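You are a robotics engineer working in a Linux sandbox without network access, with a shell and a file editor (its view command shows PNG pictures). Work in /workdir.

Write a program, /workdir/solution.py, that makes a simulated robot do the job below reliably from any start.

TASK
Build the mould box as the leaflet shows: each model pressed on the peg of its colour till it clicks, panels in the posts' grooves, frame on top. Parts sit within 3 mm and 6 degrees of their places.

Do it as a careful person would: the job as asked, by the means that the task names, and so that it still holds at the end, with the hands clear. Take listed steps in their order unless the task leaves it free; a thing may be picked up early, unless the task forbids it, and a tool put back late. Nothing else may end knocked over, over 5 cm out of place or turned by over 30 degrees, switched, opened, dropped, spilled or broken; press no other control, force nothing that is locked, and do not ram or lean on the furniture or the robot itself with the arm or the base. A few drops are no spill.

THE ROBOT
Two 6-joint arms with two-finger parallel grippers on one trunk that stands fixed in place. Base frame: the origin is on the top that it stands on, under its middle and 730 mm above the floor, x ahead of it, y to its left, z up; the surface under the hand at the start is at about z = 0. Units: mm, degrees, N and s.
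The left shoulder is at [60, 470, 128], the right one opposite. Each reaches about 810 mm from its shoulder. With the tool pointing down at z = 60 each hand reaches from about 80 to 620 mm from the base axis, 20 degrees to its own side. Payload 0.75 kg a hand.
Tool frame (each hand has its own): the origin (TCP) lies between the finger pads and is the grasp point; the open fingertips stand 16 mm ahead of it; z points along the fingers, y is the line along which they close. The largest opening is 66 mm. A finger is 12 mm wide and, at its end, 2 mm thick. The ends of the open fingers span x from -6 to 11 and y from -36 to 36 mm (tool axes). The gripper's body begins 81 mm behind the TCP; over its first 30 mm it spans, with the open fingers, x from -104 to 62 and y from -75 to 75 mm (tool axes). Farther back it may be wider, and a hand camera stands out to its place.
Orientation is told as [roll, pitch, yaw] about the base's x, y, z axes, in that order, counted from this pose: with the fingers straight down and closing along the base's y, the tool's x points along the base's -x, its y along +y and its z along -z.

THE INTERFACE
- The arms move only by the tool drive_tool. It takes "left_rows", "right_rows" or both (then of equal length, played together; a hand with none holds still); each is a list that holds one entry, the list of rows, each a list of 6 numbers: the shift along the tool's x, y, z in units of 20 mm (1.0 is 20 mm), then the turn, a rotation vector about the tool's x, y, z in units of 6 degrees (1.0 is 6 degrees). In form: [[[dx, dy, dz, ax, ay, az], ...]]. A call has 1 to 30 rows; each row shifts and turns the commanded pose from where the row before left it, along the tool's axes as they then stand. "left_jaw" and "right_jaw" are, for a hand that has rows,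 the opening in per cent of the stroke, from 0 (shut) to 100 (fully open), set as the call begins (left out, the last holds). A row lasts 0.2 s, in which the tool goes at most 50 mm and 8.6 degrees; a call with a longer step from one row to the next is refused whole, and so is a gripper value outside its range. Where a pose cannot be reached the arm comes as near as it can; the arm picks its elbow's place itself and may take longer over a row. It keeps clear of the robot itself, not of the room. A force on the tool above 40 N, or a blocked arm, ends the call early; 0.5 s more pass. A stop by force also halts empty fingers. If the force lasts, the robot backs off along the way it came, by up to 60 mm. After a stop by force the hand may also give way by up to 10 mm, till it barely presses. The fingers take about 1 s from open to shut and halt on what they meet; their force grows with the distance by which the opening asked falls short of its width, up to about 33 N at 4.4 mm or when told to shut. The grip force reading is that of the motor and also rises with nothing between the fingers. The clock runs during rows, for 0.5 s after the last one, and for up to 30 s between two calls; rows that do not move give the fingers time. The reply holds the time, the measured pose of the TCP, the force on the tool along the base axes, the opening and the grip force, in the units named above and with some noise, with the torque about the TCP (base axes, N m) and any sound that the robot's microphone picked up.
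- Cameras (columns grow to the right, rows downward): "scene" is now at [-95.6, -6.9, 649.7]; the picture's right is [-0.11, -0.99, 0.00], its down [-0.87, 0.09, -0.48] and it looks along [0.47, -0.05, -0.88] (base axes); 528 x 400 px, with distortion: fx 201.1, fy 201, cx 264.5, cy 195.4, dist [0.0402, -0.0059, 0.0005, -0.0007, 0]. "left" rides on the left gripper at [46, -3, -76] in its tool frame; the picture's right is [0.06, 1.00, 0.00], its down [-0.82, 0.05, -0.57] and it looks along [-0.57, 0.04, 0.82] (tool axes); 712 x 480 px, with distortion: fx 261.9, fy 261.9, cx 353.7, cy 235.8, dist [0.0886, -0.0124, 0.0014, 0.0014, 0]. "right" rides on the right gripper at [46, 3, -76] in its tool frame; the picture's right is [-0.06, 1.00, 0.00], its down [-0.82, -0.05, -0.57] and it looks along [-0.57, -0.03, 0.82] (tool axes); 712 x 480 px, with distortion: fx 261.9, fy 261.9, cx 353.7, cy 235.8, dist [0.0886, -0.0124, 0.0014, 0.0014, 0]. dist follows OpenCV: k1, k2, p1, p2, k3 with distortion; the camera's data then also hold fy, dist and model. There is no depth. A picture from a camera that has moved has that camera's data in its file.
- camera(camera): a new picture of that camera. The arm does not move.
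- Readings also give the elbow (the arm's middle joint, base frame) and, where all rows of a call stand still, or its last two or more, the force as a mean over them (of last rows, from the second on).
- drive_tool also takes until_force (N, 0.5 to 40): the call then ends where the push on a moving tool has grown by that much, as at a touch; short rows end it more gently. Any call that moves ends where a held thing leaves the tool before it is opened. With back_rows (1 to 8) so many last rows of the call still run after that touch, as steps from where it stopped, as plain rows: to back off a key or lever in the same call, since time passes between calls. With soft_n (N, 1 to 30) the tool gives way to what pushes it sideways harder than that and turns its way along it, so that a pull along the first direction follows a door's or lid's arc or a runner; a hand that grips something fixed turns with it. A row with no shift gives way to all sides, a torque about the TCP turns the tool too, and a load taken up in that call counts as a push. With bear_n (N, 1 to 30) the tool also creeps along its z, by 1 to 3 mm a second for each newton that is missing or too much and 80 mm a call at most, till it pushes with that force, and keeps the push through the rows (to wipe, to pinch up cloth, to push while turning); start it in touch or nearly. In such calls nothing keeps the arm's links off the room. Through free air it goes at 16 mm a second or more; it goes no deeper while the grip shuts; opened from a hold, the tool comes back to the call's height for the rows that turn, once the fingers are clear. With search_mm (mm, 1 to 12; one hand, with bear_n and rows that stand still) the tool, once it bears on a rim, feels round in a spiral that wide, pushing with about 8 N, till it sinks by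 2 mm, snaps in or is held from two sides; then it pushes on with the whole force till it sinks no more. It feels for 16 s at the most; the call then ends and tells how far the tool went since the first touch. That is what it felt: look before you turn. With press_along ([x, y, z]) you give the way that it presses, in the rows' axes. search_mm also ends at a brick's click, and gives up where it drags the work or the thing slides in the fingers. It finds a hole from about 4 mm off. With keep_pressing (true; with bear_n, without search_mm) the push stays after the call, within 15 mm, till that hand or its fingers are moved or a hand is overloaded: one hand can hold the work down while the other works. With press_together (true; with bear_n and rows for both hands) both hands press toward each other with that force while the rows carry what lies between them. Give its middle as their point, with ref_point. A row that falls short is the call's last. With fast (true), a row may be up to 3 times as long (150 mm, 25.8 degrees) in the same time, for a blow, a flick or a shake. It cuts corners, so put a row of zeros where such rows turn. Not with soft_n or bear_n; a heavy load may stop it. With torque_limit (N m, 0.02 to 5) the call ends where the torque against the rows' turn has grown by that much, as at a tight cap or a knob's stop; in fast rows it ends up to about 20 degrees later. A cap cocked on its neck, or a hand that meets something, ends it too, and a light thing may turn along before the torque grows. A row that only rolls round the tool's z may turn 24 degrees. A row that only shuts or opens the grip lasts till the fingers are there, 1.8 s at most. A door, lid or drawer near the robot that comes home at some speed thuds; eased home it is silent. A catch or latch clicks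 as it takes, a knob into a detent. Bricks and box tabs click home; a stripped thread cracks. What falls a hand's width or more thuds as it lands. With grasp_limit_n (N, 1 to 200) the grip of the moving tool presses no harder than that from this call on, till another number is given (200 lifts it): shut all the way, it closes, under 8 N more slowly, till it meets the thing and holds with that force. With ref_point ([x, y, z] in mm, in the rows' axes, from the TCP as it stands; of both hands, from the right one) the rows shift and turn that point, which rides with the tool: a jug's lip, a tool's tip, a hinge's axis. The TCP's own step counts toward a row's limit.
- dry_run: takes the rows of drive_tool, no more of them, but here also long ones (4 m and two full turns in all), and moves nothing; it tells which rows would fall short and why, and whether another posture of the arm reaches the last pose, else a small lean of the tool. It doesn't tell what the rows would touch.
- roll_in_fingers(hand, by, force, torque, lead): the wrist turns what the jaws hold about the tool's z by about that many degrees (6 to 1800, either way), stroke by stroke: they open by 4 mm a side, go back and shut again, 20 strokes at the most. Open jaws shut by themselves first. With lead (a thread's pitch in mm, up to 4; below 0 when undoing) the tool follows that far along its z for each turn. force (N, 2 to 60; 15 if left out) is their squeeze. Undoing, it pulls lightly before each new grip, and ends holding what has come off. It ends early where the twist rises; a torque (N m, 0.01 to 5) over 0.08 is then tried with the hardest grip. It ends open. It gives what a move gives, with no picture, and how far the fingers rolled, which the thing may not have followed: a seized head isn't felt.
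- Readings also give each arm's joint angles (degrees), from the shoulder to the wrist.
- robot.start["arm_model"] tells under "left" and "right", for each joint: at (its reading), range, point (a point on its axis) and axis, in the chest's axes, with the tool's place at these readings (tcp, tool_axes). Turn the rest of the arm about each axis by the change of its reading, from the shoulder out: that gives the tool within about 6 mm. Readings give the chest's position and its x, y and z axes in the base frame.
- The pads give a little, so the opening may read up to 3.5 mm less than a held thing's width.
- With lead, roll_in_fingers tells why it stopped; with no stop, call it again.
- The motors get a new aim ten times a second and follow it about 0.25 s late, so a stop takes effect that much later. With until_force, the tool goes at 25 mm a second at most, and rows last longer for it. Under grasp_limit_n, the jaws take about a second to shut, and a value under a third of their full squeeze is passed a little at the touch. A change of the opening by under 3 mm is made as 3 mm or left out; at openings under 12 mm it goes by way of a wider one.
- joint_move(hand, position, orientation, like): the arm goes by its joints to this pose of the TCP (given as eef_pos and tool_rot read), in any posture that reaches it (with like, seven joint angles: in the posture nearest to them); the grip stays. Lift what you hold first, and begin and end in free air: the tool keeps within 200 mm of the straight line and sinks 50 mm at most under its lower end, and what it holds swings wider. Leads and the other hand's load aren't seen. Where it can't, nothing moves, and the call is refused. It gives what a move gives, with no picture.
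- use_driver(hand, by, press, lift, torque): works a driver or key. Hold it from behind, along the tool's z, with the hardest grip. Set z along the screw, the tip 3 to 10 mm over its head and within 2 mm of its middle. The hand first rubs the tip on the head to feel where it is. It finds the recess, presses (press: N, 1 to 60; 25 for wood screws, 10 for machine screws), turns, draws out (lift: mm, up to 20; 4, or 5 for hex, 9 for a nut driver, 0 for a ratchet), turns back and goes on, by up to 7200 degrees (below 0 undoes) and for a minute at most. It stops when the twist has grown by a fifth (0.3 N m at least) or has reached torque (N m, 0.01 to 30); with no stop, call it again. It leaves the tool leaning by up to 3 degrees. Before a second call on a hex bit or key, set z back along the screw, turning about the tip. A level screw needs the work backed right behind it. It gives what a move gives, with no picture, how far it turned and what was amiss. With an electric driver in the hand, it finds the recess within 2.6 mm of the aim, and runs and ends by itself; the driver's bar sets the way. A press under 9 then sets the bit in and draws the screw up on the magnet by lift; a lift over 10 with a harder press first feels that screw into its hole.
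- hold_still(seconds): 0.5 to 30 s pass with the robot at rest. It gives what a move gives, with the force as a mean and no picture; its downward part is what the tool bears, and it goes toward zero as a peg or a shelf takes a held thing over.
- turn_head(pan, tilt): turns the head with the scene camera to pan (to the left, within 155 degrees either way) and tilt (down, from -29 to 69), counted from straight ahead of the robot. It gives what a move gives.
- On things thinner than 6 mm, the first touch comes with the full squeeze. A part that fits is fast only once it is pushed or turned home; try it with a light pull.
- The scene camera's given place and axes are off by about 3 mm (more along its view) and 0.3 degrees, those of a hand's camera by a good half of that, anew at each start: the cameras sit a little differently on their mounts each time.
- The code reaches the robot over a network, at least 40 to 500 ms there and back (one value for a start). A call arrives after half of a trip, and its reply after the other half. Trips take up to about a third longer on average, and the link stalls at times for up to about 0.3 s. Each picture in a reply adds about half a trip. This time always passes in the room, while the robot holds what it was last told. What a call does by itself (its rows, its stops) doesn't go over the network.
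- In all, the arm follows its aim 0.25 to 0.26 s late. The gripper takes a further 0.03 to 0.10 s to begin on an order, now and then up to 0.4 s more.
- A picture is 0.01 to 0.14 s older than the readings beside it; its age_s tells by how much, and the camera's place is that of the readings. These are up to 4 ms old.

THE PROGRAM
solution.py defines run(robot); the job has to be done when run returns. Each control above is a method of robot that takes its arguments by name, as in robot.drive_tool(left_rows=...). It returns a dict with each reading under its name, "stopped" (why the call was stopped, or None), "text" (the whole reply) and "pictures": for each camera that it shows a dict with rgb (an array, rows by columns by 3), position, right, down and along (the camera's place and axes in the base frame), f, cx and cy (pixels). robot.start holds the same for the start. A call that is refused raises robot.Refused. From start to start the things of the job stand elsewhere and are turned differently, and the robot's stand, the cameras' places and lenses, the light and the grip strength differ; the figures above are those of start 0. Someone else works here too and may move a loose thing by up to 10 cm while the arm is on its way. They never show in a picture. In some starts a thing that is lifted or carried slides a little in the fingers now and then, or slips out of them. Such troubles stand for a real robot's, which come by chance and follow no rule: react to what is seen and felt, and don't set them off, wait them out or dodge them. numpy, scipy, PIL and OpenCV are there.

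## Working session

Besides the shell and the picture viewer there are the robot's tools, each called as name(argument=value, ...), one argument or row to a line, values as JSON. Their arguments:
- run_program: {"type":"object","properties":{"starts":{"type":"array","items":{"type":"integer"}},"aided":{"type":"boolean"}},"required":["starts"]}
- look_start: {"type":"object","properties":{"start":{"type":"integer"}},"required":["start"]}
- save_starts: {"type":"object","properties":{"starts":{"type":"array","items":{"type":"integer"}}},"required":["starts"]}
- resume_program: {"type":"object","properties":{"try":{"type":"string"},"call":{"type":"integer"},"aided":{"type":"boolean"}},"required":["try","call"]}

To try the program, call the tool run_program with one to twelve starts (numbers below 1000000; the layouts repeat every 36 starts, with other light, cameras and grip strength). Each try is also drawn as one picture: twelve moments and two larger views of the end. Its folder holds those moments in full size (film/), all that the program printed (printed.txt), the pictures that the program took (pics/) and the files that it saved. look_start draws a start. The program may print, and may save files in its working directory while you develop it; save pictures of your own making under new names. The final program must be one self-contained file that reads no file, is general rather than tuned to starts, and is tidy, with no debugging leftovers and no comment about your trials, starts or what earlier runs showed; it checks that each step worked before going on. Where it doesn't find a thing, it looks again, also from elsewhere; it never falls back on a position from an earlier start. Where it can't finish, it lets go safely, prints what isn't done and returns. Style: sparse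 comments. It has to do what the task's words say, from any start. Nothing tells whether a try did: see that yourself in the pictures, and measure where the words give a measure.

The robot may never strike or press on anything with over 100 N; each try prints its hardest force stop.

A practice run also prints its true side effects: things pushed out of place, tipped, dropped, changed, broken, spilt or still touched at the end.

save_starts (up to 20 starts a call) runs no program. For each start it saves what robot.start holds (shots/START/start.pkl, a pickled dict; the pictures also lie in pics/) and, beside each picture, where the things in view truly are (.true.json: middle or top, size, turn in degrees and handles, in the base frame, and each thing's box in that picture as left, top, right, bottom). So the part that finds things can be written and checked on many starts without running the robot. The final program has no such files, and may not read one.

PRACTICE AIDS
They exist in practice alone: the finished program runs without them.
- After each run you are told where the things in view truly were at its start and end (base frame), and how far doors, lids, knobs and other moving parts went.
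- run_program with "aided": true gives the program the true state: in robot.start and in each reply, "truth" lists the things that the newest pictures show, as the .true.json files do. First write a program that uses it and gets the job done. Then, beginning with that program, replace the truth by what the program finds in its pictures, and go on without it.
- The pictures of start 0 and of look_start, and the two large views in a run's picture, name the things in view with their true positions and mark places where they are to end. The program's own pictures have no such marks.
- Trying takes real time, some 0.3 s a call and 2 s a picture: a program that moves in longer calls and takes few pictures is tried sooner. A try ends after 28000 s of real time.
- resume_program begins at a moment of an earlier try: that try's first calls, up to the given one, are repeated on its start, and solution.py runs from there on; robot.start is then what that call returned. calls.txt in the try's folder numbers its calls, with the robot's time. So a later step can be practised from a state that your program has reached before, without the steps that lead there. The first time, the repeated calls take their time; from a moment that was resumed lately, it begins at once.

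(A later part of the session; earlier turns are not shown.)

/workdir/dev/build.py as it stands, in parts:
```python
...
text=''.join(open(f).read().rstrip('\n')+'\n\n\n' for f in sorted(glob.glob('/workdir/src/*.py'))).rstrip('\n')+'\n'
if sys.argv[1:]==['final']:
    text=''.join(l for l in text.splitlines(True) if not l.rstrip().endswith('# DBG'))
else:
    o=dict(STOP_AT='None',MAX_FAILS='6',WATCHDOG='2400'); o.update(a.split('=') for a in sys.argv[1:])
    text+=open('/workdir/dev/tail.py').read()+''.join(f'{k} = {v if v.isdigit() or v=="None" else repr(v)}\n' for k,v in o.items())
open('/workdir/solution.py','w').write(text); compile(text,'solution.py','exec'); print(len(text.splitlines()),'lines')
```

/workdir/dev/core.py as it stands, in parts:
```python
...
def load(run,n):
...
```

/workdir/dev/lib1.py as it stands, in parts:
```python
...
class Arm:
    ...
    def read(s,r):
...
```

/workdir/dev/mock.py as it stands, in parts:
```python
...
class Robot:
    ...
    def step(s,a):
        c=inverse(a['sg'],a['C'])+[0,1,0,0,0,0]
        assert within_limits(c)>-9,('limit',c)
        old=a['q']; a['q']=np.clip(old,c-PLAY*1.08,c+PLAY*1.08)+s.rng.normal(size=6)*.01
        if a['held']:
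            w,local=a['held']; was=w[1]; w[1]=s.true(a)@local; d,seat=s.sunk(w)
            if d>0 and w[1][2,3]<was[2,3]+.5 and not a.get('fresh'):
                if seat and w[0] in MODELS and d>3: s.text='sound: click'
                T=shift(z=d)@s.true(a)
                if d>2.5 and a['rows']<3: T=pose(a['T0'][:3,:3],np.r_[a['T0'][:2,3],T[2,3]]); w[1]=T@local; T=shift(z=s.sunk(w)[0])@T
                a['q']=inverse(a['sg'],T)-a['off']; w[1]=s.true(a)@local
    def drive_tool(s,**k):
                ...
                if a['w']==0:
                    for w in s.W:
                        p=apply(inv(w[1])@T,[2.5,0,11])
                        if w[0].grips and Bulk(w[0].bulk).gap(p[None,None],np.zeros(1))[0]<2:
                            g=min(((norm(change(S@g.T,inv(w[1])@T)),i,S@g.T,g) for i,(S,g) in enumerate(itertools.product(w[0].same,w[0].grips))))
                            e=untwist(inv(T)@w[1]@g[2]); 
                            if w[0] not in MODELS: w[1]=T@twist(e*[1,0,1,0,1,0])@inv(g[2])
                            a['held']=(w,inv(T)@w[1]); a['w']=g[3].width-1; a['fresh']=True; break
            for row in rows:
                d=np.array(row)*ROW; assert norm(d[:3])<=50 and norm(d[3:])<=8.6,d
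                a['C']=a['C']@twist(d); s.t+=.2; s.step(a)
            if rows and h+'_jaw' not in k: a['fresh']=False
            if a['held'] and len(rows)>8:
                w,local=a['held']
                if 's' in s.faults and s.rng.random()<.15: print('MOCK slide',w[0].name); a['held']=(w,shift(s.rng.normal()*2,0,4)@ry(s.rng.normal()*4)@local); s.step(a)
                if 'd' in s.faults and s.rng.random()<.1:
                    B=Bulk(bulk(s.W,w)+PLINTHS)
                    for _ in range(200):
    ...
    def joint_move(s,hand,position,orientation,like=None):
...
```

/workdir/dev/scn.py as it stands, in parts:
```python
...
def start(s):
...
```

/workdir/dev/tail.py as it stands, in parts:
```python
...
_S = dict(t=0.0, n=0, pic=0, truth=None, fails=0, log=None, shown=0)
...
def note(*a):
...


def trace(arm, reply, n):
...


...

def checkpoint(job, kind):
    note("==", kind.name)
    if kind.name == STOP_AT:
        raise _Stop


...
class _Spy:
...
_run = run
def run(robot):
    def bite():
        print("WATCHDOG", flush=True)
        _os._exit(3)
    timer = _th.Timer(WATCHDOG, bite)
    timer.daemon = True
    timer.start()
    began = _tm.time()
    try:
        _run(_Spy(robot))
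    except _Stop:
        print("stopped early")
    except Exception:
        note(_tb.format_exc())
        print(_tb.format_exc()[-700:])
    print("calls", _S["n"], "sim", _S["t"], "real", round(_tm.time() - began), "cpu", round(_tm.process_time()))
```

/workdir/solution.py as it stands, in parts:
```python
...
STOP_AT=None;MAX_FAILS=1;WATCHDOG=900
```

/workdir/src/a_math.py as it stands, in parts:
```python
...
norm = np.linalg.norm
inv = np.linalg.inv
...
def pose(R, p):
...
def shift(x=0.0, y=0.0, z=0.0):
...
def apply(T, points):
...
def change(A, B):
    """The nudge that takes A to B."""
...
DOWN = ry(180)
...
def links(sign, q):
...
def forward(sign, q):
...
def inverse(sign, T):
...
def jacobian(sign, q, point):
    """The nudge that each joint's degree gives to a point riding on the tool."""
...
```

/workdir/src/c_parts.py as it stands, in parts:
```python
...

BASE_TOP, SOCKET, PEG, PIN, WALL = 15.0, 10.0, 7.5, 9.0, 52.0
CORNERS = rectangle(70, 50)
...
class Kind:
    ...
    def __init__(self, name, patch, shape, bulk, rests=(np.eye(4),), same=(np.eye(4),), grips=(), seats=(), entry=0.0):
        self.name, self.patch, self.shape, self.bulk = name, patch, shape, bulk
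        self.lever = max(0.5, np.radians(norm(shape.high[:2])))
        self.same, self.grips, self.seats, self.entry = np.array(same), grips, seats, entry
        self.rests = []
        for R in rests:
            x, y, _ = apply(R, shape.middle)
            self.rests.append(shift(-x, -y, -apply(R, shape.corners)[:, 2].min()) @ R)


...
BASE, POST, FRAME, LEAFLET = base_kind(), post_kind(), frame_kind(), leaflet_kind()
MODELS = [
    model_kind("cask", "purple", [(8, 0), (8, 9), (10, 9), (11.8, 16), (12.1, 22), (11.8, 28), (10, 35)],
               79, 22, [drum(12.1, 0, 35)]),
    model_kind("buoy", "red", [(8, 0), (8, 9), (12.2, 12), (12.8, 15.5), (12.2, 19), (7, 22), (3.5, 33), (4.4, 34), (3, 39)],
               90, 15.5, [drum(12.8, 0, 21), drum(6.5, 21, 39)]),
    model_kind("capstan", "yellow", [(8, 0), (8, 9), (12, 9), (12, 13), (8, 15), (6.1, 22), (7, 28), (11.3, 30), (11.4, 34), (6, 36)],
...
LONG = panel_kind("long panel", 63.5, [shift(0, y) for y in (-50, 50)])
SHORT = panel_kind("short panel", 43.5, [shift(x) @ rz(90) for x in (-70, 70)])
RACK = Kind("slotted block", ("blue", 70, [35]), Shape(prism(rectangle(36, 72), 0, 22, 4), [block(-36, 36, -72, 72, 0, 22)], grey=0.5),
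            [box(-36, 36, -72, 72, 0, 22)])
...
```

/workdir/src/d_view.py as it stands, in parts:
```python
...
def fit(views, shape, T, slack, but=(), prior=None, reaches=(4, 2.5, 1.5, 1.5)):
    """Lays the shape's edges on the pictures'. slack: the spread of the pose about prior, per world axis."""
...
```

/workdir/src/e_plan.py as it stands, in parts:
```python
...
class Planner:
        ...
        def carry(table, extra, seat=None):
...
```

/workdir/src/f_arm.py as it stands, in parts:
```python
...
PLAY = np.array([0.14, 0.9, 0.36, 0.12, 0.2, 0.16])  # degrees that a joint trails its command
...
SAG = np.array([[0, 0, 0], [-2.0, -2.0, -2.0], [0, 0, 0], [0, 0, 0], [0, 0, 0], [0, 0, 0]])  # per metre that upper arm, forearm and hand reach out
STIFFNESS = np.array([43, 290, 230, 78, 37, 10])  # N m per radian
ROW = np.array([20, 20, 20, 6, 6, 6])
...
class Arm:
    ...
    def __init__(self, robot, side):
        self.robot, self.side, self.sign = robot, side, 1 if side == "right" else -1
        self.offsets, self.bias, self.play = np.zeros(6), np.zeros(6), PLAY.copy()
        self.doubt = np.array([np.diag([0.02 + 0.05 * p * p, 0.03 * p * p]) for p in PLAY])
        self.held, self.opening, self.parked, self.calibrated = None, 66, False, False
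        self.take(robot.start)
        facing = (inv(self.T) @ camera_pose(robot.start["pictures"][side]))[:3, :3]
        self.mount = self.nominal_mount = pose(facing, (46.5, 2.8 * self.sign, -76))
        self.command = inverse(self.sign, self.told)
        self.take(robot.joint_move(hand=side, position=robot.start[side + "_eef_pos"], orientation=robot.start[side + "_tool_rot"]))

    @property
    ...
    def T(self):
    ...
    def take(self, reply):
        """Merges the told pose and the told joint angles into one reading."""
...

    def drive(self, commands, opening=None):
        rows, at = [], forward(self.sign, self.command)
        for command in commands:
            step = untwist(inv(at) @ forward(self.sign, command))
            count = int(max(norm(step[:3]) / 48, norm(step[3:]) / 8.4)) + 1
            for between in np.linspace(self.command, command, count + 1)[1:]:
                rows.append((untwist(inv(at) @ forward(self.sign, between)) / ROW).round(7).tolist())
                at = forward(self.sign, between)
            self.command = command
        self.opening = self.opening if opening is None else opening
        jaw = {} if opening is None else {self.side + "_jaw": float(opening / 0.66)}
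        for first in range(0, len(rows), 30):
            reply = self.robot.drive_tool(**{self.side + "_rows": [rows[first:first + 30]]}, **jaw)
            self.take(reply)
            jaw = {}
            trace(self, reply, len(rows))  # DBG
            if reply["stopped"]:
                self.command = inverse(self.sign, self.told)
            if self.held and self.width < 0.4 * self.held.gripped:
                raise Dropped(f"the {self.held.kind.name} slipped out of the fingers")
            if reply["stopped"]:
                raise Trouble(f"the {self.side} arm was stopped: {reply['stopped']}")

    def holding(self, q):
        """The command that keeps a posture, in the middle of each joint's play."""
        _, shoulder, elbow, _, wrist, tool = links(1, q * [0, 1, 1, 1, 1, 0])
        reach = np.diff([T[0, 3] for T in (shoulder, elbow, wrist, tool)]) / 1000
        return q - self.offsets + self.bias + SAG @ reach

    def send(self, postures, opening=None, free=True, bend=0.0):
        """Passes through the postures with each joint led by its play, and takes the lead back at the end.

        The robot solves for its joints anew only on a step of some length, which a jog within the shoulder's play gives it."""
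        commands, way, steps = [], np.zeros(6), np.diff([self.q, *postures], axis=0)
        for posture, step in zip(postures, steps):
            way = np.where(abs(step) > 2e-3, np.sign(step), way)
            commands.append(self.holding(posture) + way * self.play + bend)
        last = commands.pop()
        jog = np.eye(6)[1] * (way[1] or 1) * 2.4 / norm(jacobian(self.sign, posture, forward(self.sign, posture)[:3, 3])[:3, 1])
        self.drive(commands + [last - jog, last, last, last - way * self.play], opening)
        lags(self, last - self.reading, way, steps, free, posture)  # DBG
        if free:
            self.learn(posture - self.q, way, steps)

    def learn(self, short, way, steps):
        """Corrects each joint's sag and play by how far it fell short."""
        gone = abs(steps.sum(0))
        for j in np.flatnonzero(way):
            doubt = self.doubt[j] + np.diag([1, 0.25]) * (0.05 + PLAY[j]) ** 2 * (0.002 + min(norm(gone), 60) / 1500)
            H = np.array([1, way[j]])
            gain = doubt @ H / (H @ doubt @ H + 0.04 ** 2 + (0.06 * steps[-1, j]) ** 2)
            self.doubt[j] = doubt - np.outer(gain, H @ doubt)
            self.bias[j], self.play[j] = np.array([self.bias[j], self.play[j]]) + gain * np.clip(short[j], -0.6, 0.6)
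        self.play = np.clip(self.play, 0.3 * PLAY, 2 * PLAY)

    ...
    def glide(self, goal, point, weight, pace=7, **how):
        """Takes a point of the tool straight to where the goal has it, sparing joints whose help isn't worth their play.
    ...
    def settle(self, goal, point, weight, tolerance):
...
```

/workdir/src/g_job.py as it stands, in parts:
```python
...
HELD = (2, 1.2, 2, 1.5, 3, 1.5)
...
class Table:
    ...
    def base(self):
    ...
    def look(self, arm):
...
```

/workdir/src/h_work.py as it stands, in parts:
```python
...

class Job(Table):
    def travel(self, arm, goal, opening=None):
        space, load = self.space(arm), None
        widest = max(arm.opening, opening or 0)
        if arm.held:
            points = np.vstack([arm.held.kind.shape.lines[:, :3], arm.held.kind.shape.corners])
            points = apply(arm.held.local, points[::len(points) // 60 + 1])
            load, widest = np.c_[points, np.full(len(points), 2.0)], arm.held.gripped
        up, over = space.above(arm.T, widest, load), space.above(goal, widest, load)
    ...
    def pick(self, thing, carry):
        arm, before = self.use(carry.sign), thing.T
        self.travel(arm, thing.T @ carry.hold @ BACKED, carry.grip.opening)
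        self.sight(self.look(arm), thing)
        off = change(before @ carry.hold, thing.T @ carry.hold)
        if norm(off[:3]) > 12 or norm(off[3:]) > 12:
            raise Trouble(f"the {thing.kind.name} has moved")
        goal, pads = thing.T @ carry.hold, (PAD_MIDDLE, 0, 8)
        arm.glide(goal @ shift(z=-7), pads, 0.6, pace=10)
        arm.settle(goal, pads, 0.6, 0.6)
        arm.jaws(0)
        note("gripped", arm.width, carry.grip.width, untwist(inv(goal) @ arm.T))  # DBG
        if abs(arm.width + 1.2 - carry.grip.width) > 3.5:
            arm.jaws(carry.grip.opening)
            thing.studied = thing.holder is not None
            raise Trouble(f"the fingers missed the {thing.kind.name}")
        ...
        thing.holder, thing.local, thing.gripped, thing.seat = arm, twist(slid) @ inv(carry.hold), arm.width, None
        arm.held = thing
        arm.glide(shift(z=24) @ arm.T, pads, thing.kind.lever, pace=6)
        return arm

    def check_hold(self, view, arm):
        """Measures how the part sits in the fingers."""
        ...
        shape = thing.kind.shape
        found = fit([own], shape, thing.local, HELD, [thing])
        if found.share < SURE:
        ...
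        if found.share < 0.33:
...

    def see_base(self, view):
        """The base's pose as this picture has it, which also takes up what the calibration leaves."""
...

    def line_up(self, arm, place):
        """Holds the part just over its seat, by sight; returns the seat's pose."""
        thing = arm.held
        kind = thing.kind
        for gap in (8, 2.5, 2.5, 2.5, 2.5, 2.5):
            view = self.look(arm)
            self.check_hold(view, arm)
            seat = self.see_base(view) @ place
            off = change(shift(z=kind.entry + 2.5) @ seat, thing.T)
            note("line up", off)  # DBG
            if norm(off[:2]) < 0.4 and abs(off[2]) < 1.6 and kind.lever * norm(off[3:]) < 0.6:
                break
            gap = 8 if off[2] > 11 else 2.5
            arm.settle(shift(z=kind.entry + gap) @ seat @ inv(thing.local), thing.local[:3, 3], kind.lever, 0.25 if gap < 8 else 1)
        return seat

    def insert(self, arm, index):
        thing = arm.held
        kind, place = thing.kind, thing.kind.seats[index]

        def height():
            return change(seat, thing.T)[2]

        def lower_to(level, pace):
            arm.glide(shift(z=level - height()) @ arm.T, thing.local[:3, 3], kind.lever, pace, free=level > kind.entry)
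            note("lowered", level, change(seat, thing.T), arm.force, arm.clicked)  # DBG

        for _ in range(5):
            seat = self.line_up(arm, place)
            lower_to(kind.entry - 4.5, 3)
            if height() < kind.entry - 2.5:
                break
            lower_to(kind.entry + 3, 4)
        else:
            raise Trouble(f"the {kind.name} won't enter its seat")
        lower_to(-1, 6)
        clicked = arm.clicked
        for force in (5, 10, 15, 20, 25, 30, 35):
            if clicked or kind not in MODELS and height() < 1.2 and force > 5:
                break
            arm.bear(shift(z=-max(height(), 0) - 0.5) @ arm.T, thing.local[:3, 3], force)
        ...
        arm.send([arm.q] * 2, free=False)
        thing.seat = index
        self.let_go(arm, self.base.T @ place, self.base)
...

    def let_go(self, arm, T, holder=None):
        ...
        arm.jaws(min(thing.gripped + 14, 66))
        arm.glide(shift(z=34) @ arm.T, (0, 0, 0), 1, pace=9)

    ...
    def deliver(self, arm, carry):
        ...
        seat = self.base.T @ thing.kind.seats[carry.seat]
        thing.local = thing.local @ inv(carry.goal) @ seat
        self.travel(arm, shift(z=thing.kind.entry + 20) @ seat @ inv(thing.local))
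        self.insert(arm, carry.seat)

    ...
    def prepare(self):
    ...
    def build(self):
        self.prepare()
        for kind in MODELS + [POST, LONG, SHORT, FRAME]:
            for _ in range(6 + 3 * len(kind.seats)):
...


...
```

View /workdir/start0/pics/000_scene.png

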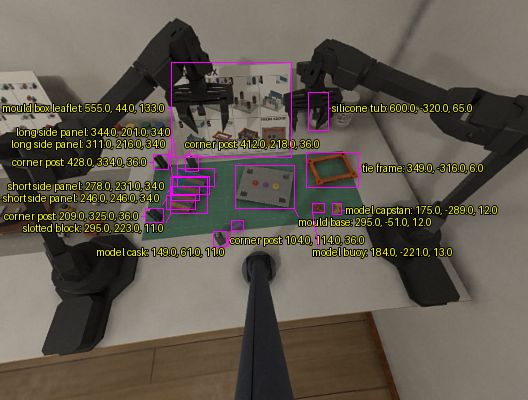

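```bash
cd /workdir && python3 - <<'E'
import re
p='src/f_arm.py'; s=open(p).read()
a=s.index('PLAY = '); b=s.index('STIFFNESS')
s=s[:a]+'''PLAY = np.array([0.09, 1.08, 0.39, 0.11, 0.08, 0.07])  # degrees that a joint trails its command
SCATTER = np.array([0.06, 0.1, 0.1, 0.1, 0.1, 0.1])  # how far it ends from where it is sent
# degrees that a joint sags, per metre of lever of the elbow, the wrist, the TCP and a point beside it
SAG = np.array([[0, 0, 0, 0], [0.37, 1.83, 0.8, 0], [0, 1.46, 0.17, 0], [0, 0, 2.7, -0.7], [0, 0, 1.66, -0.43], [0, 0, 1.58, -1.58]])
'''+s[b:]
a=s.index('        _, shoulder, elbow, _, wrist, tool = links(1'); b=s.index('    def send(')
s=s[:a]+'''        _, _, elbow, _, wrist, tool = links(self.sign, q)
        levers = [np.degrees(jacobian(self.sign, q, T[:3, 3])[2]) / 1000 for T in (elbow, wrist, tool, tool @ shift(100))]
        return q - self.offsets + self.bias + (SAG.T * levers).sum(0)

'''+s[b:]
s=s.replace("np.diag([0.02 + 0.05 * p * p, 0.03 * p * p])","np.diag([0.004 + 0.03 * p * p, 0.02 * p * p])")
s=s.replace("(0.05 + PLAY[j]) ** 2 * (0.002 + min(norm(gone), 60) / 1500)","(0.1 + PLAY[j]) ** 2 * (0.002 + min(norm(gone), 60) / 3000)")
s=s.replace("0.04 ** 2 + (0.06 * steps[-1, j]) ** 2","4 * SCATTER[j] ** 2 + (0.06 * steps[-1, j]) ** 2")
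s=s.replace('''        self.command = inverse(self.sign, self.told)
        self.take(robot.joint_move(hand=side, position=robot.start[side + "_eef_pos"], orientation=robot.start[side + "_tool_rot"]))
''','''        self.anchor()
''')
s=s.replace('''    def drive(self, commands''','''    def anchor(self):
        """Sets the robot's command to where the tool is, so that it is known."""
        self.command = inverse(self.sign, self.told)
        turned = Rotation.from_matrix((self.told @ DOWN)[:3, :3]).as_euler("xyz", degrees=True)
        self.take(self.robot.joint_move(hand=self.side, position=self.told[:3, 3].tolist(), orientation=turned.tolist()))

    def feel(self, force, width=None):
        """Presses straight down, feeling round for the way in if a width is given."""
        down = -forward(self.sign, self.command)[2, :3]
        search = {"search_mm": width} if width else {}
        reply = self.robot.drive_tool(**{self.side + "_rows": [[[0] * 6] * 6]}, bear_n=force, press_along=down.tolist(), **search)
        self.take(reply)
        trace(self, reply, 0)  # DBG
        return reply

    def drive(self, commands''')
open(p,'w').write(s)

p='src/c_parts.py'; s=open(p).read()
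s=s.replace("= 15.0, 10.0, 7.5, 9.0, 52.0","= 16.0, 10.0, 7.0, 9.0, 52.0")
s=s.replace("        self.lever = max(0.5, np.radians(norm(shape.high[:2])))\n","        lever = max(0.3, np.radians(norm(shape.high[:2])))\n        self.weight = np.array([1, 1, 0.4, lever, lever, lever if len(shape.lines) else 0.03])\n")
open(p,'w').write(s)

p='src/h_work.py'; s=open(p).read()
s=s.replace("pads, 0.6, pace=10)","pads, EVEN, pace=10)").replace("arm.settle(goal, pads, 0.6, 0.6)","arm.settle(goal, pads, EVEN, 0.9)")
s=s.replace("thing.kind.lever","thing.kind.weight").replace("(0, 0, 0), 1, pace=9)","(0, 0, 0), EVEN, pace=9)")
s=s.replace("class Job(Table):","EVEN = (1, 1, 1, 0.5, 0.5, 0.5)\n\n\nclass Job(Table):")
s=s.replace("        arm.held = thing\n","        arm.held, thing.taken = thing, thing.local\n")
s=s.replace("found = fit([own], shape, thing.local, HELD, [thing])","found = fit([own], shape, thing.local, HELD, [thing], thing.taken)")
s=s.replace("        thing.local = thing.local @ inv(carry.goal) @ seat\n","        thing.local, thing.taken = (T @ inv(carry.goal) @ seat for T in (thing.local, thing.taken))\n")
a=s.index('    def line_up('); b=s.index('        thing.seat = index')
s=s[:a]+'''    def line_up(self, arm, place):
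        """Holds the part just over its seat, by sight; returns the seat's pose."""
        thing = arm.held
        kind = thing.kind
        for last in (False, False, True):
            view = self.look(arm)
            self.check_hold(view, arm)
            seat = self.see_base(view) @ place
            off = change(shift(z=kind.entry + 2.5) @ seat, thing.T)
            note("line up", off)  # DBG
            if last or norm(off * kind.weight) < 0.8:
                break
            arm.settle(shift(z=kind.entry + 2.5) @ seat @ inv(thing.local), thing.local[:3, 3], kind.weight, 0.6)
        return seat

    def insert(self, arm, index):
        thing = arm.held
        kind, place = thing.kind, thing.kind.seats[index]

        def height():
            return change(seat, thing.T)[2]

        def lower_to(level, pace):
            arm.glide(shift(z=level) @ seat @ inv(thing.local), thing.local[:3, 3], kind.weight, pace, free=level > kind.entry)
            note("lowered", level, change(seat, thing.T), arm.force, arm.clicked)  # DBG

        def watch():  # DBG
            view = self.look(arm)  # DBG
            self.check_hold(view, arm)  # DBG
            note("seen", change(self.see_base(view) @ place, thing.T))  # DBG

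        seat = self.line_up(arm, place)
        checkpoint(self, kind)  # DBG
        lower_to(kind.entry - 4, 3)
        watch()  # DBG
        arm.feel(20 if kind in MODELS else 8, 3)
        note("felt", change(seat, thing.T), arm.force, arm.clicked)  # DBG
        arm.anchor()
        watch()  # DBG
'''+s[b:]
s=s.replace("        self.prepare()\n","        if not resumed(self):  # DBG\n          self.prepare()\n")
open(p,'w').write(s)

p='dev/tail.py'; s=open(p).read()
s=s.replace('''    note("==", kind.name)
''','''    note("==", kind.name)
    with open(f"state{_S['n']}.pkl", "wb") as f:
        _Saver(f).dump(job)
''')
s=s.replace('''def checkpoint(job''','''_KINDS = {k.name: k for k in MODELS + [BASE, POST, FRAME, LEAFLET, LONG, SHORT, RACK]}


class _Saver(_pk.Pickler):
    def persistent_id(self, o):
        if isinstance(o, Kind):
            return "kind:" + o.name
        if isinstance(o, _Spy):
            return "robot"
        if isinstance(o, type) and o in (Job, Arm, Thing):
            return "class:" + o.__name__

    def reducer_override(self, o):
        if isinstance(o, (Job, Arm, Thing)):
            return object.__new__, (type(o),), o.__dict__
        return NotImplemented


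def _load(robot):
    class Loader(_pk.Unpickler):
        def persistent_load(self, key):
            return robot if key == "robot" else _KINDS[key[5:]] if key.startswith("kind") else globals()[key[6:]]
    path, n = RESUME.split(":")
    _S["n"] = int(n)
    job = Loader(open(f"/workdir/runs/{path}/state{n}.pkl", "rb")).load()
    job.robot = robot
    return job


def resumed(job):
    return RESUME is not None


def checkpoint(job''')
s=s.replace("        _run(_Spy(robot))\n","        _load(_Spy(robot)).build() if RESUME else _run(_Spy(robot))\n")
open(p,'w').write(s)
p='dev/build.py'; s=open(p).read()
s=s.replace("STOP_AT='None'","RESUME='None',STOP_AT='None'")
s=s.replace("    text=''.join(l for l in text.splitlines(True) if not l.rstrip().endswith('# DBG'))","    text=''.join(l for l in text.splitlines(True) if not l.rstrip().endswith('# DBG')).replace('          self.prepare()','        self.prepare()')")
open(p,'w').write(s)
p='dev/mock.py'; s=open(p).read()
s=s.replace("if d>2.5 and a['rows']<3:","if d>2.5 and a['rows']<7:")
s=s.replace("            for row in rows:\n","""            if 'bear_n' in k and rows and a['held']:
                w,local=a['held']; b=s.base[1]
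                S=min(w[0].seats,key=lambda S:norm(apply(inv(b)@w[1],w[0].shape.middle)-apply(S,w[0].shape.middle)))
                w[1]=shift(*(apply(b@S,w[0].shape.middle)-apply(w[1],w[0].shape.middle)))@w[1]; a['q']=inverse(a['sg'],w[1]@inv(local))-a['off']; s.text='sound: click'; rows=[]
            for row in rows:\n""")
open(p,'w').write(s)
E
cat runs/011_start1/calls.txt | head -8; python3 dev/build.py STOP_AT=buoy MAX_FAILS=2 WATCHDOG=600 && time timeout -s INT 500 python3 dev/mock.py 1; grep -v '   \. ' /tmp/mock1/log.txt | tail -40 | cut -c1-220
```

```text
1 1.0 s joint_move
2 1.9 s joint_move
3 4.6 s drive_tool
4 8.2 s drive_tool
5 9.4 s turn_head
6 9.6 s camera
7 20.8 s drive_tool
8 20.9 s camera
1658 lines
stopped early
calls 67 sim 158.7 real 29 cpu 32
post 130.8; post 318.3; post 272.5; post 263.4; short panel 218.5; short panel 202.2; long panel 225.5; long panel 233.7; frame 231.9; buoy 313.2; cask 0.1; capstan 320.6;   22   60.6 calibration right base [-0.66 -0.15 -0.51  0.9   0.07 -0.77] [-1.5  -1.05 -1.09  0.    0.19  0.18] [0.59 0.4  1.1  0.83 1.02 0.91] [[333.51 -51.49  16.05], [ 401.87 -262.51   -0.03]]
  25   68.4 fit 11 base 0.84 1408 [333.63 -51.63  15.98]
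  25   68.4 calibration right base [-0.66 -0.15 -0.51  0.89  0.07 -0.77] [-1.42 -1.02 -1.08  0.01  0.18  0.17] [0.58 0.39 1.17 0.86 1.08 0.92 0.44] [[333.48 -51.56  16.04], [ 401.83 -262.51   -0.03]]
  28   77.6 fit 12 slotted block 0.82 1891 [403.11 172.43   8.48]
  28   77.6 calibration left slotted block [ 0.38  0.49  0.83 -1.89  0.74  1.23] [ 0.01 -0.1  -0.02 -0.01  0.02  0.  ] [0.15] [[400.26 186.91   0.  ], [333.48 -51.56  16.04]]
  31   87.0 fit 13 slotted block 0.71 2260 [399.99 187.37   0.76]
  31   87.0 calibration left slotted block [ 0.37  0.04  1.36 -1.8   0.63  1.47] [ 0.08 -0.67  0.62 -0.    0.08  0.04] [0.46 0.49] [[398.35 188.18   0.04], [333.48 -51.56  16.04]]
  33   92.3 fit 14 base 0.85 1526 [333.61 -53.84  18.71]
  33   92.3 calibration left base [ 0.53  0.63  0.6  -2.07  0.91  1.95] [-0.33 -0.47  0.6   0.03  0.07  0.05] [1.42 1.17 0.42] [[400.4  186.64  -0.14], [334.04 -54.15  16.23]]
  35   97.4 fit 15 base 0.89 1415 [333.55 -53.59  17.06]
  35   97.4 calibration left base [ 0.35  0.79  0.29 -1.88  1.21  1.21] [-0.12 -0.26  1.22  0.06 -0.02 -0.01] [1.75 1.94 0.42 1.38] [[400.75 186.78  -0.25], [334.13 -53.35  16.33]]
  37  101.5 fit 16 base 0.85 1332 [334.02 -53.4   16.16]
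  37  101.5 calibration left base [ 0.34  0.79  0.3  -1.89  1.25  1.1 ] [-0.14 -0.12  1.2   0.09 -0.01 -0.01] [1.94 2.12 0.47 1.03 1.01] [[400.56 187.05  -0.27], [334.08 -53.08  16.32]]
  40  112.9 fit 17 slotted block 0.82 1817 [400.65 187.02   0.32]
  40  112.9 calibration left slotted block [ 0.33  0.73  0.41 -1.89  1.2   0.88] [ 0.03 -0.09  1.13  0.08 -0.04 -0.03] [1.97 2.51 0.64 0.83 0.85 1.07] [[400.35 187.4   -0.22], [334.13 -52.87  16.37]]
  42  117.8 fit 18 slotted block 0.82 1901 [400.32 186.99  -0.74]
  42  117.8 calibration left slotted block [ 0.31  0.77  0.36 -1.88  1.31  0.71] [-0.35 -0.11  0.86  0.02  0.02  0.03] [2.12 2.74 0.63 0.64 0.73 1.58 2.46] [[400.05 187.67  -0.24], [334.02 -52.34  16.38]]
  42  117.8 == cask
  45  127.0 fit 19 cask 0.78 240 [ 297.89 -433.04    8.96]
  45  127.0 plan cask 1.25 1 0 [334.02 -52.34  16.38] lean 40.98 38.00
  47  131.9 fit 20 cask 0.79 313 [ 297.9  -432.89    8.42]
  50  136.2 gripped 23.20 24.20 [ 0.49  0.02  0.01  0.18 -0.03 -0.  ]
  54  146.5 fit 21 held cask 0.85 338 [15.27  0.11 26.57] [-0.29  0.05  0.25 -0.09 -0.02  0.07]
  54  146.5 fit 22 base 0.86 1526 [333.37 -51.56  16.02] [-0.64  0.78 -0.36 -0.09 -0.07  0.37]
  54  146.5 line up [ 2.41 -0.36 23.69  0.65 -0.55 -0.4 ]
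  59  153.1 fit 23 held cask 0.83 339 [15.27  0.09 26.55] [ 0.02 -0.   -0.04  0.02 -0.05 -0.02]
  59  153.1 fit 24 base 0.76 1557 [333.46 -51.72  15.93] [ 0.09 -0.16 -0.07 -0.02  0.02 -0.02]
  59  153.1 line up [ 0.27 -0.06  0.64  0.14 -0.45 -2.1 ]
  59  153.1 == cask
  60  155.0 lowered 3.00 [ 0.36 -0.07  4.02 -0.59  0.13 -1.08] [0 0 0] False
  61  155.0 fit 25 held cask 0.84 339 [15.27  0.08 26.53] [ 0.    0.   -0.02  0.03  0.01 -0.02]
  61  155.0 fit 26 base 0.75 1568 [333.46 -51.73  15.95] [-0.   -0.02 -0.05 -0.03 -0.06  0.04]
  61  155.0 seen [ 0.34 -0.05  4.01 -0.59  0.24 -1.13]
  62  155.7 felt [ 0.1  -0.34 -0.07 -0.6   0.22 -1.09] [0 0 0] True
  64  155.7 fit 27 held cask 0.81 286 [15.2   0.08 26.64] [-0.07 -0.01  0.11 -0.01  0.01  0.01]
  64  155.7 fit 28 base 0.74 1512 [333.47 -51.74  15.92] [ 0.01 -0.   -0.08 -0.01  0.01 -0.05]
  64  155.7 seen [ 0.09 -0.5  -0.11 -0.62  0.23 -1.09]
  67  158.7 fit 29 base 0.84 1888 [333.35 -51.65  16.04] [-0.13  0.08  0.04 -0.04 -0.01  0.02]
  67  158.7 fit 30 seated cask 0.85 327 [333.42 -52.14  15.73] [ 0.07 -0.48 -0.31 -0.31  0.49 -0.  ]
  67  158.7 == buoy
real	0m31.389s
user	0m31.162s
sys	0m1.217s
```

```bash
cd /workdir && python3 dev/build.py STOP_AT=post MAX_FAILS=2 WATCHDOG=700
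```

```text
1658 lines
```

run_program(
  starts=[1,6,13],
  aided=true,
)

```text
start 1: the program ran to its end; ended at 395 s after 149 calls; force stops 0; side effects: none; picture: runs/014_start1/film.png
truly, at the start (base frame, mm): mould base middle [334.0, -52.0, 12.0], turned -141.0 degrees; corner post middle [122.0, -23.0, 36.0], turned 98.0 degrees; corner post middle [281.0, 340.0, 36.0], turned -9.0 degrees; corner post middle [256.0, 284.0, 36.0], turned 139.0 degrees; corner post middle [65.0, 132.0, 36.0], turned 153.0 degrees; short side panel middle [350.0, 207.0, 34.0], turned -111.0 degrees; short side panel middle [383.0, 194.0, 34.0], turned -111.0 degrees; long side panel middle [417.0, 181.0, 34.0], turned -111.0 degrees; long side panel middle [450.0, 168.0, 34.0], turned -111.0 degrees; tie frame middle [402.0, -263.0, 6.0], turned -3.0 degrees; model buoy middle [121.0, -225.0, 13.0], turned -64.0 degrees; model cask middle [315.0, -435.0, 11.0], turned -6.0 degrees; model capstan middle [428.0, -371.0, 12.0], turned 53.0 degrees; slotted block middle [400.0, 188.0, 11.0], turned -111.0 degrees; mould box leaflet middle [614.0, 15.0, 133.0], turned -92.0 degrees; silicone tub middle [650.0, -370.0, 65.0], turned -90.0 degrees
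truly, at the end (base frame, mm): mould base middle [334.0, -52.0, 12.0], turned -141.0 degrees; corner post middle [122.0, -23.0, 36.0], turned 98.0 degrees; corner post middle [281.0, 340.0, 36.0], turned -9.0 degrees; corner post middle [256.0, 284.0, 36.0], turned 139.0 degrees; corner post middle [65.0, 132.0, 36.0], turned 153.0 degrees; short side panel middle [350.0, 207.0, 34.0], turned -111.0 degrees; short side panel middle [383.0, 194.0, 34.0], turned -111.0 degrees; long side panel middle [417.0, 181.0, 34.0], turned -111.0 degrees; long side panel middle [450.0, 168.0, 34.0], turned -111.0 degrees; tie frame middle [402.0, -263.0, 6.0], turned -3.0 degrees; model buoy middle [363.0, -28.0, 37.0], turned -145.0 degrees; model cask middle [334.0, -52.0, 34.0], turned -102.0 degrees; model capstan middle [304.0, -76.0, 34.0], turned -163.0 degrees; lamp mast middle [335.0, 490.0, 27.0], turned -90.0 degrees; wheelhouse roof middle [245.0, 475.0, 9.0], turned -100.0 degrees; tug funnel middle [320.0, 565.0, 20.0], turned -90.0 degrees
stopped early
calls 149 sim 394.5 real 473 cpu 44

start 6: the program ran to its end; ended at 353 s after 132 calls; force stops 0; side effects: none; picture: runs/014_start6/film.png
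truly, at the start (base frame, mm): mould base middle [332.0, -46.0, 12.0], turned -19.0 degrees; corner post middle [16.0, 213.0, 36.0], turned -69.0 degrees; corner post middle [434.0, 265.0, 36.0], turned -69.0 degrees; corner post middle [188.0, 203.0, 36.0], turned 58.0 degrees; corner post middle [209.0, 263.0, 36.0], turned 79.0 degrees; short side panel middle [265.0, 211.0, 34.0], turned -88.0 degrees; short side panel middle [301.0, 212.0, 34.0], turned -88.0 degrees; long side panel middle [337.0, 214.0, 34.0], turned -88.0 degrees; long side panel middle [373.0, 215.0, 34.0], turned -88.0 degrees; tie frame middle [321.0, -298.0, 6.0], turned 137.0 degrees; model buoy middle [99.0, -211.0, 13.0], turned 19.0 degrees; model cask middle [23.0, -193.0, 11.0], turned -172.0 degrees; model capstan middle [138.0, -132.0, 12.0], turned -84.0 degrees; slotted block middle [319.0, 213.0, 11.0], turned -88.0 degrees; mould box leaflet middle [565.0, -4.0, 133.0], turned -91.0 degrees; silicone tub middle [600.0, -320.0, 65.0], turned -90.0 degrees
truly, at the end (base frame, mm): mould base middle [332.0, -46.0, 12.0], turned -19.0 degrees; corner post middle [16.0, 213.0, 36.0], turned -69.0 degrees; corner post middle [434.0, 265.0, 36.0], turned -69.0 degrees; corner post middle [188.0, 203.0, 36.0], turned 58.0 degrees; corner post middle [209.0, 263.0, 36.0], turned 79.0 degrees; short side panel middle [265.0, 211.0, 34.0], turned -88.0 degrees; short side panel middle [301.0, 212.0, 34.0], turned -88.0 degrees; long side panel middle [337.0, 214.0, 34.0], turned -88.0 degrees; long side panel middle [373.0, 215.0, 34.0], turned -88.0 degrees; tie frame middle [321.0, -298.0, 6.0], turned 137.0 degrees; model buoy middle [296.0, -34.0, 36.0], turned 147.0 degrees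; model cask middle [332.0, -46.0, 35.0], turned 142.0 degrees; model capstan middle [362.0, -30.0, 28.0], turned 176.0 degrees; mould box leaflet middle [565.0, -4.0, 133.0], turned -91.0 degrees; lamp mast middle [285.0, 540.0, 27.0], turned -90.0 degrees; anchor windlass middle [365.0, 535.0, 12.0], turned -104.0 degrees
stopped early
calls 132 sim 353.0 real 427 cpu 37

start 13: the program ran to its end; ended at 393 s after 142 calls; force stops 0; side effects: none; picture: runs/014_start13/film.png
truly, at the start (base frame, mm): mould base middle [201.0, 39.0, 12.0], turned -117.0 degrees; corner post middle [399.0, 7.0, 36.0], turned 124.0 degrees; corner post middle [442.0, 251.0, 36.0], turned -162.0 degrees; corner post middle [394.0, 349.0, 36.0], turned -43.0 degrees; corner post middle [427.0, 155.0, 36.0], turned 50.0 degrees; short side panel middle [270.0, 228.0, 34.0], turned -83.0 degrees; short side panel middle [306.0, 233.0, 34.0], turned -83.0 degrees; long side panel middle [341.0, 237.0, 34.0], turned -83.0 degrees; long side panel middle [377.0, 241.0, 34.0], turned -83.0 degrees; tie frame middle [275.0, -210.0, 6.0], turned 92.0 degrees; model buoy middle [139.0, -243.0, 13.0], turned -154.0 degrees; model cask middle [414.0, -251.0, 11.0], turned 155.0 degrees; model capstan middle [88.0, -309.0, 12.0], turned -12.0 degrees; slotted block middle [323.0, 235.0, 11.0], turned -83.0 degrees; mould box leaflet middle [578.0, -19.0, 133.0], turned -94.0 degrees; model paint pot middle [662.0, 356.0, 24.0], turned -78.0 degrees
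truly, at the end (base frame, mm): mould base middle [201.0, 37.0, 12.0], turned -117.0 degrees; corner post middle [399.0, 7.0, 36.0], turned 124.0 degrees; corner post middle [442.0, 251.0, 36.0], turned -162.0 degrees; corner post middle [394.0, 349.0, 36.0], turned -43.0 degrees; corner post middle [427.0, 155.0, 36.0], turned 50.0 degrees; short side panel middle [270.0, 228.0, 34.0], turned -83.0 degrees; short side panel middle [306.0, 233.0, 34.0], turned -83.0 degrees; long side panel middle [341.0, 237.0, 34.0], turned -83.0 degrees; long side panel middle [377.0, 241.0, 34.0], turned -83.0 degrees; tie frame middle [275.0, -210.0, 6.0], turned 92.0 degrees; model buoy middle [235.0, 100.0, 27.0], turned 38.0 degrees; model cask middle [184.0, 55.0, 27.0], turned -150.0 degrees; model capstan middle [88.0, -309.0, 12.0], turned -12.0 degrees; lamp mast middle [335.0, 540.0, 27.0], turned -90.0 degrees; wheelhouse roof middle [245.0, 525.0, 9.0], turned -100.0 degrees; anchor windlass middle [415.0, 535.0, 12.0], turned -104.0 degrees
the fingers missed the capstan
the fingers missed the capstan
stopped early
calls 142 sim 393.0 real 448 cpu 47
```

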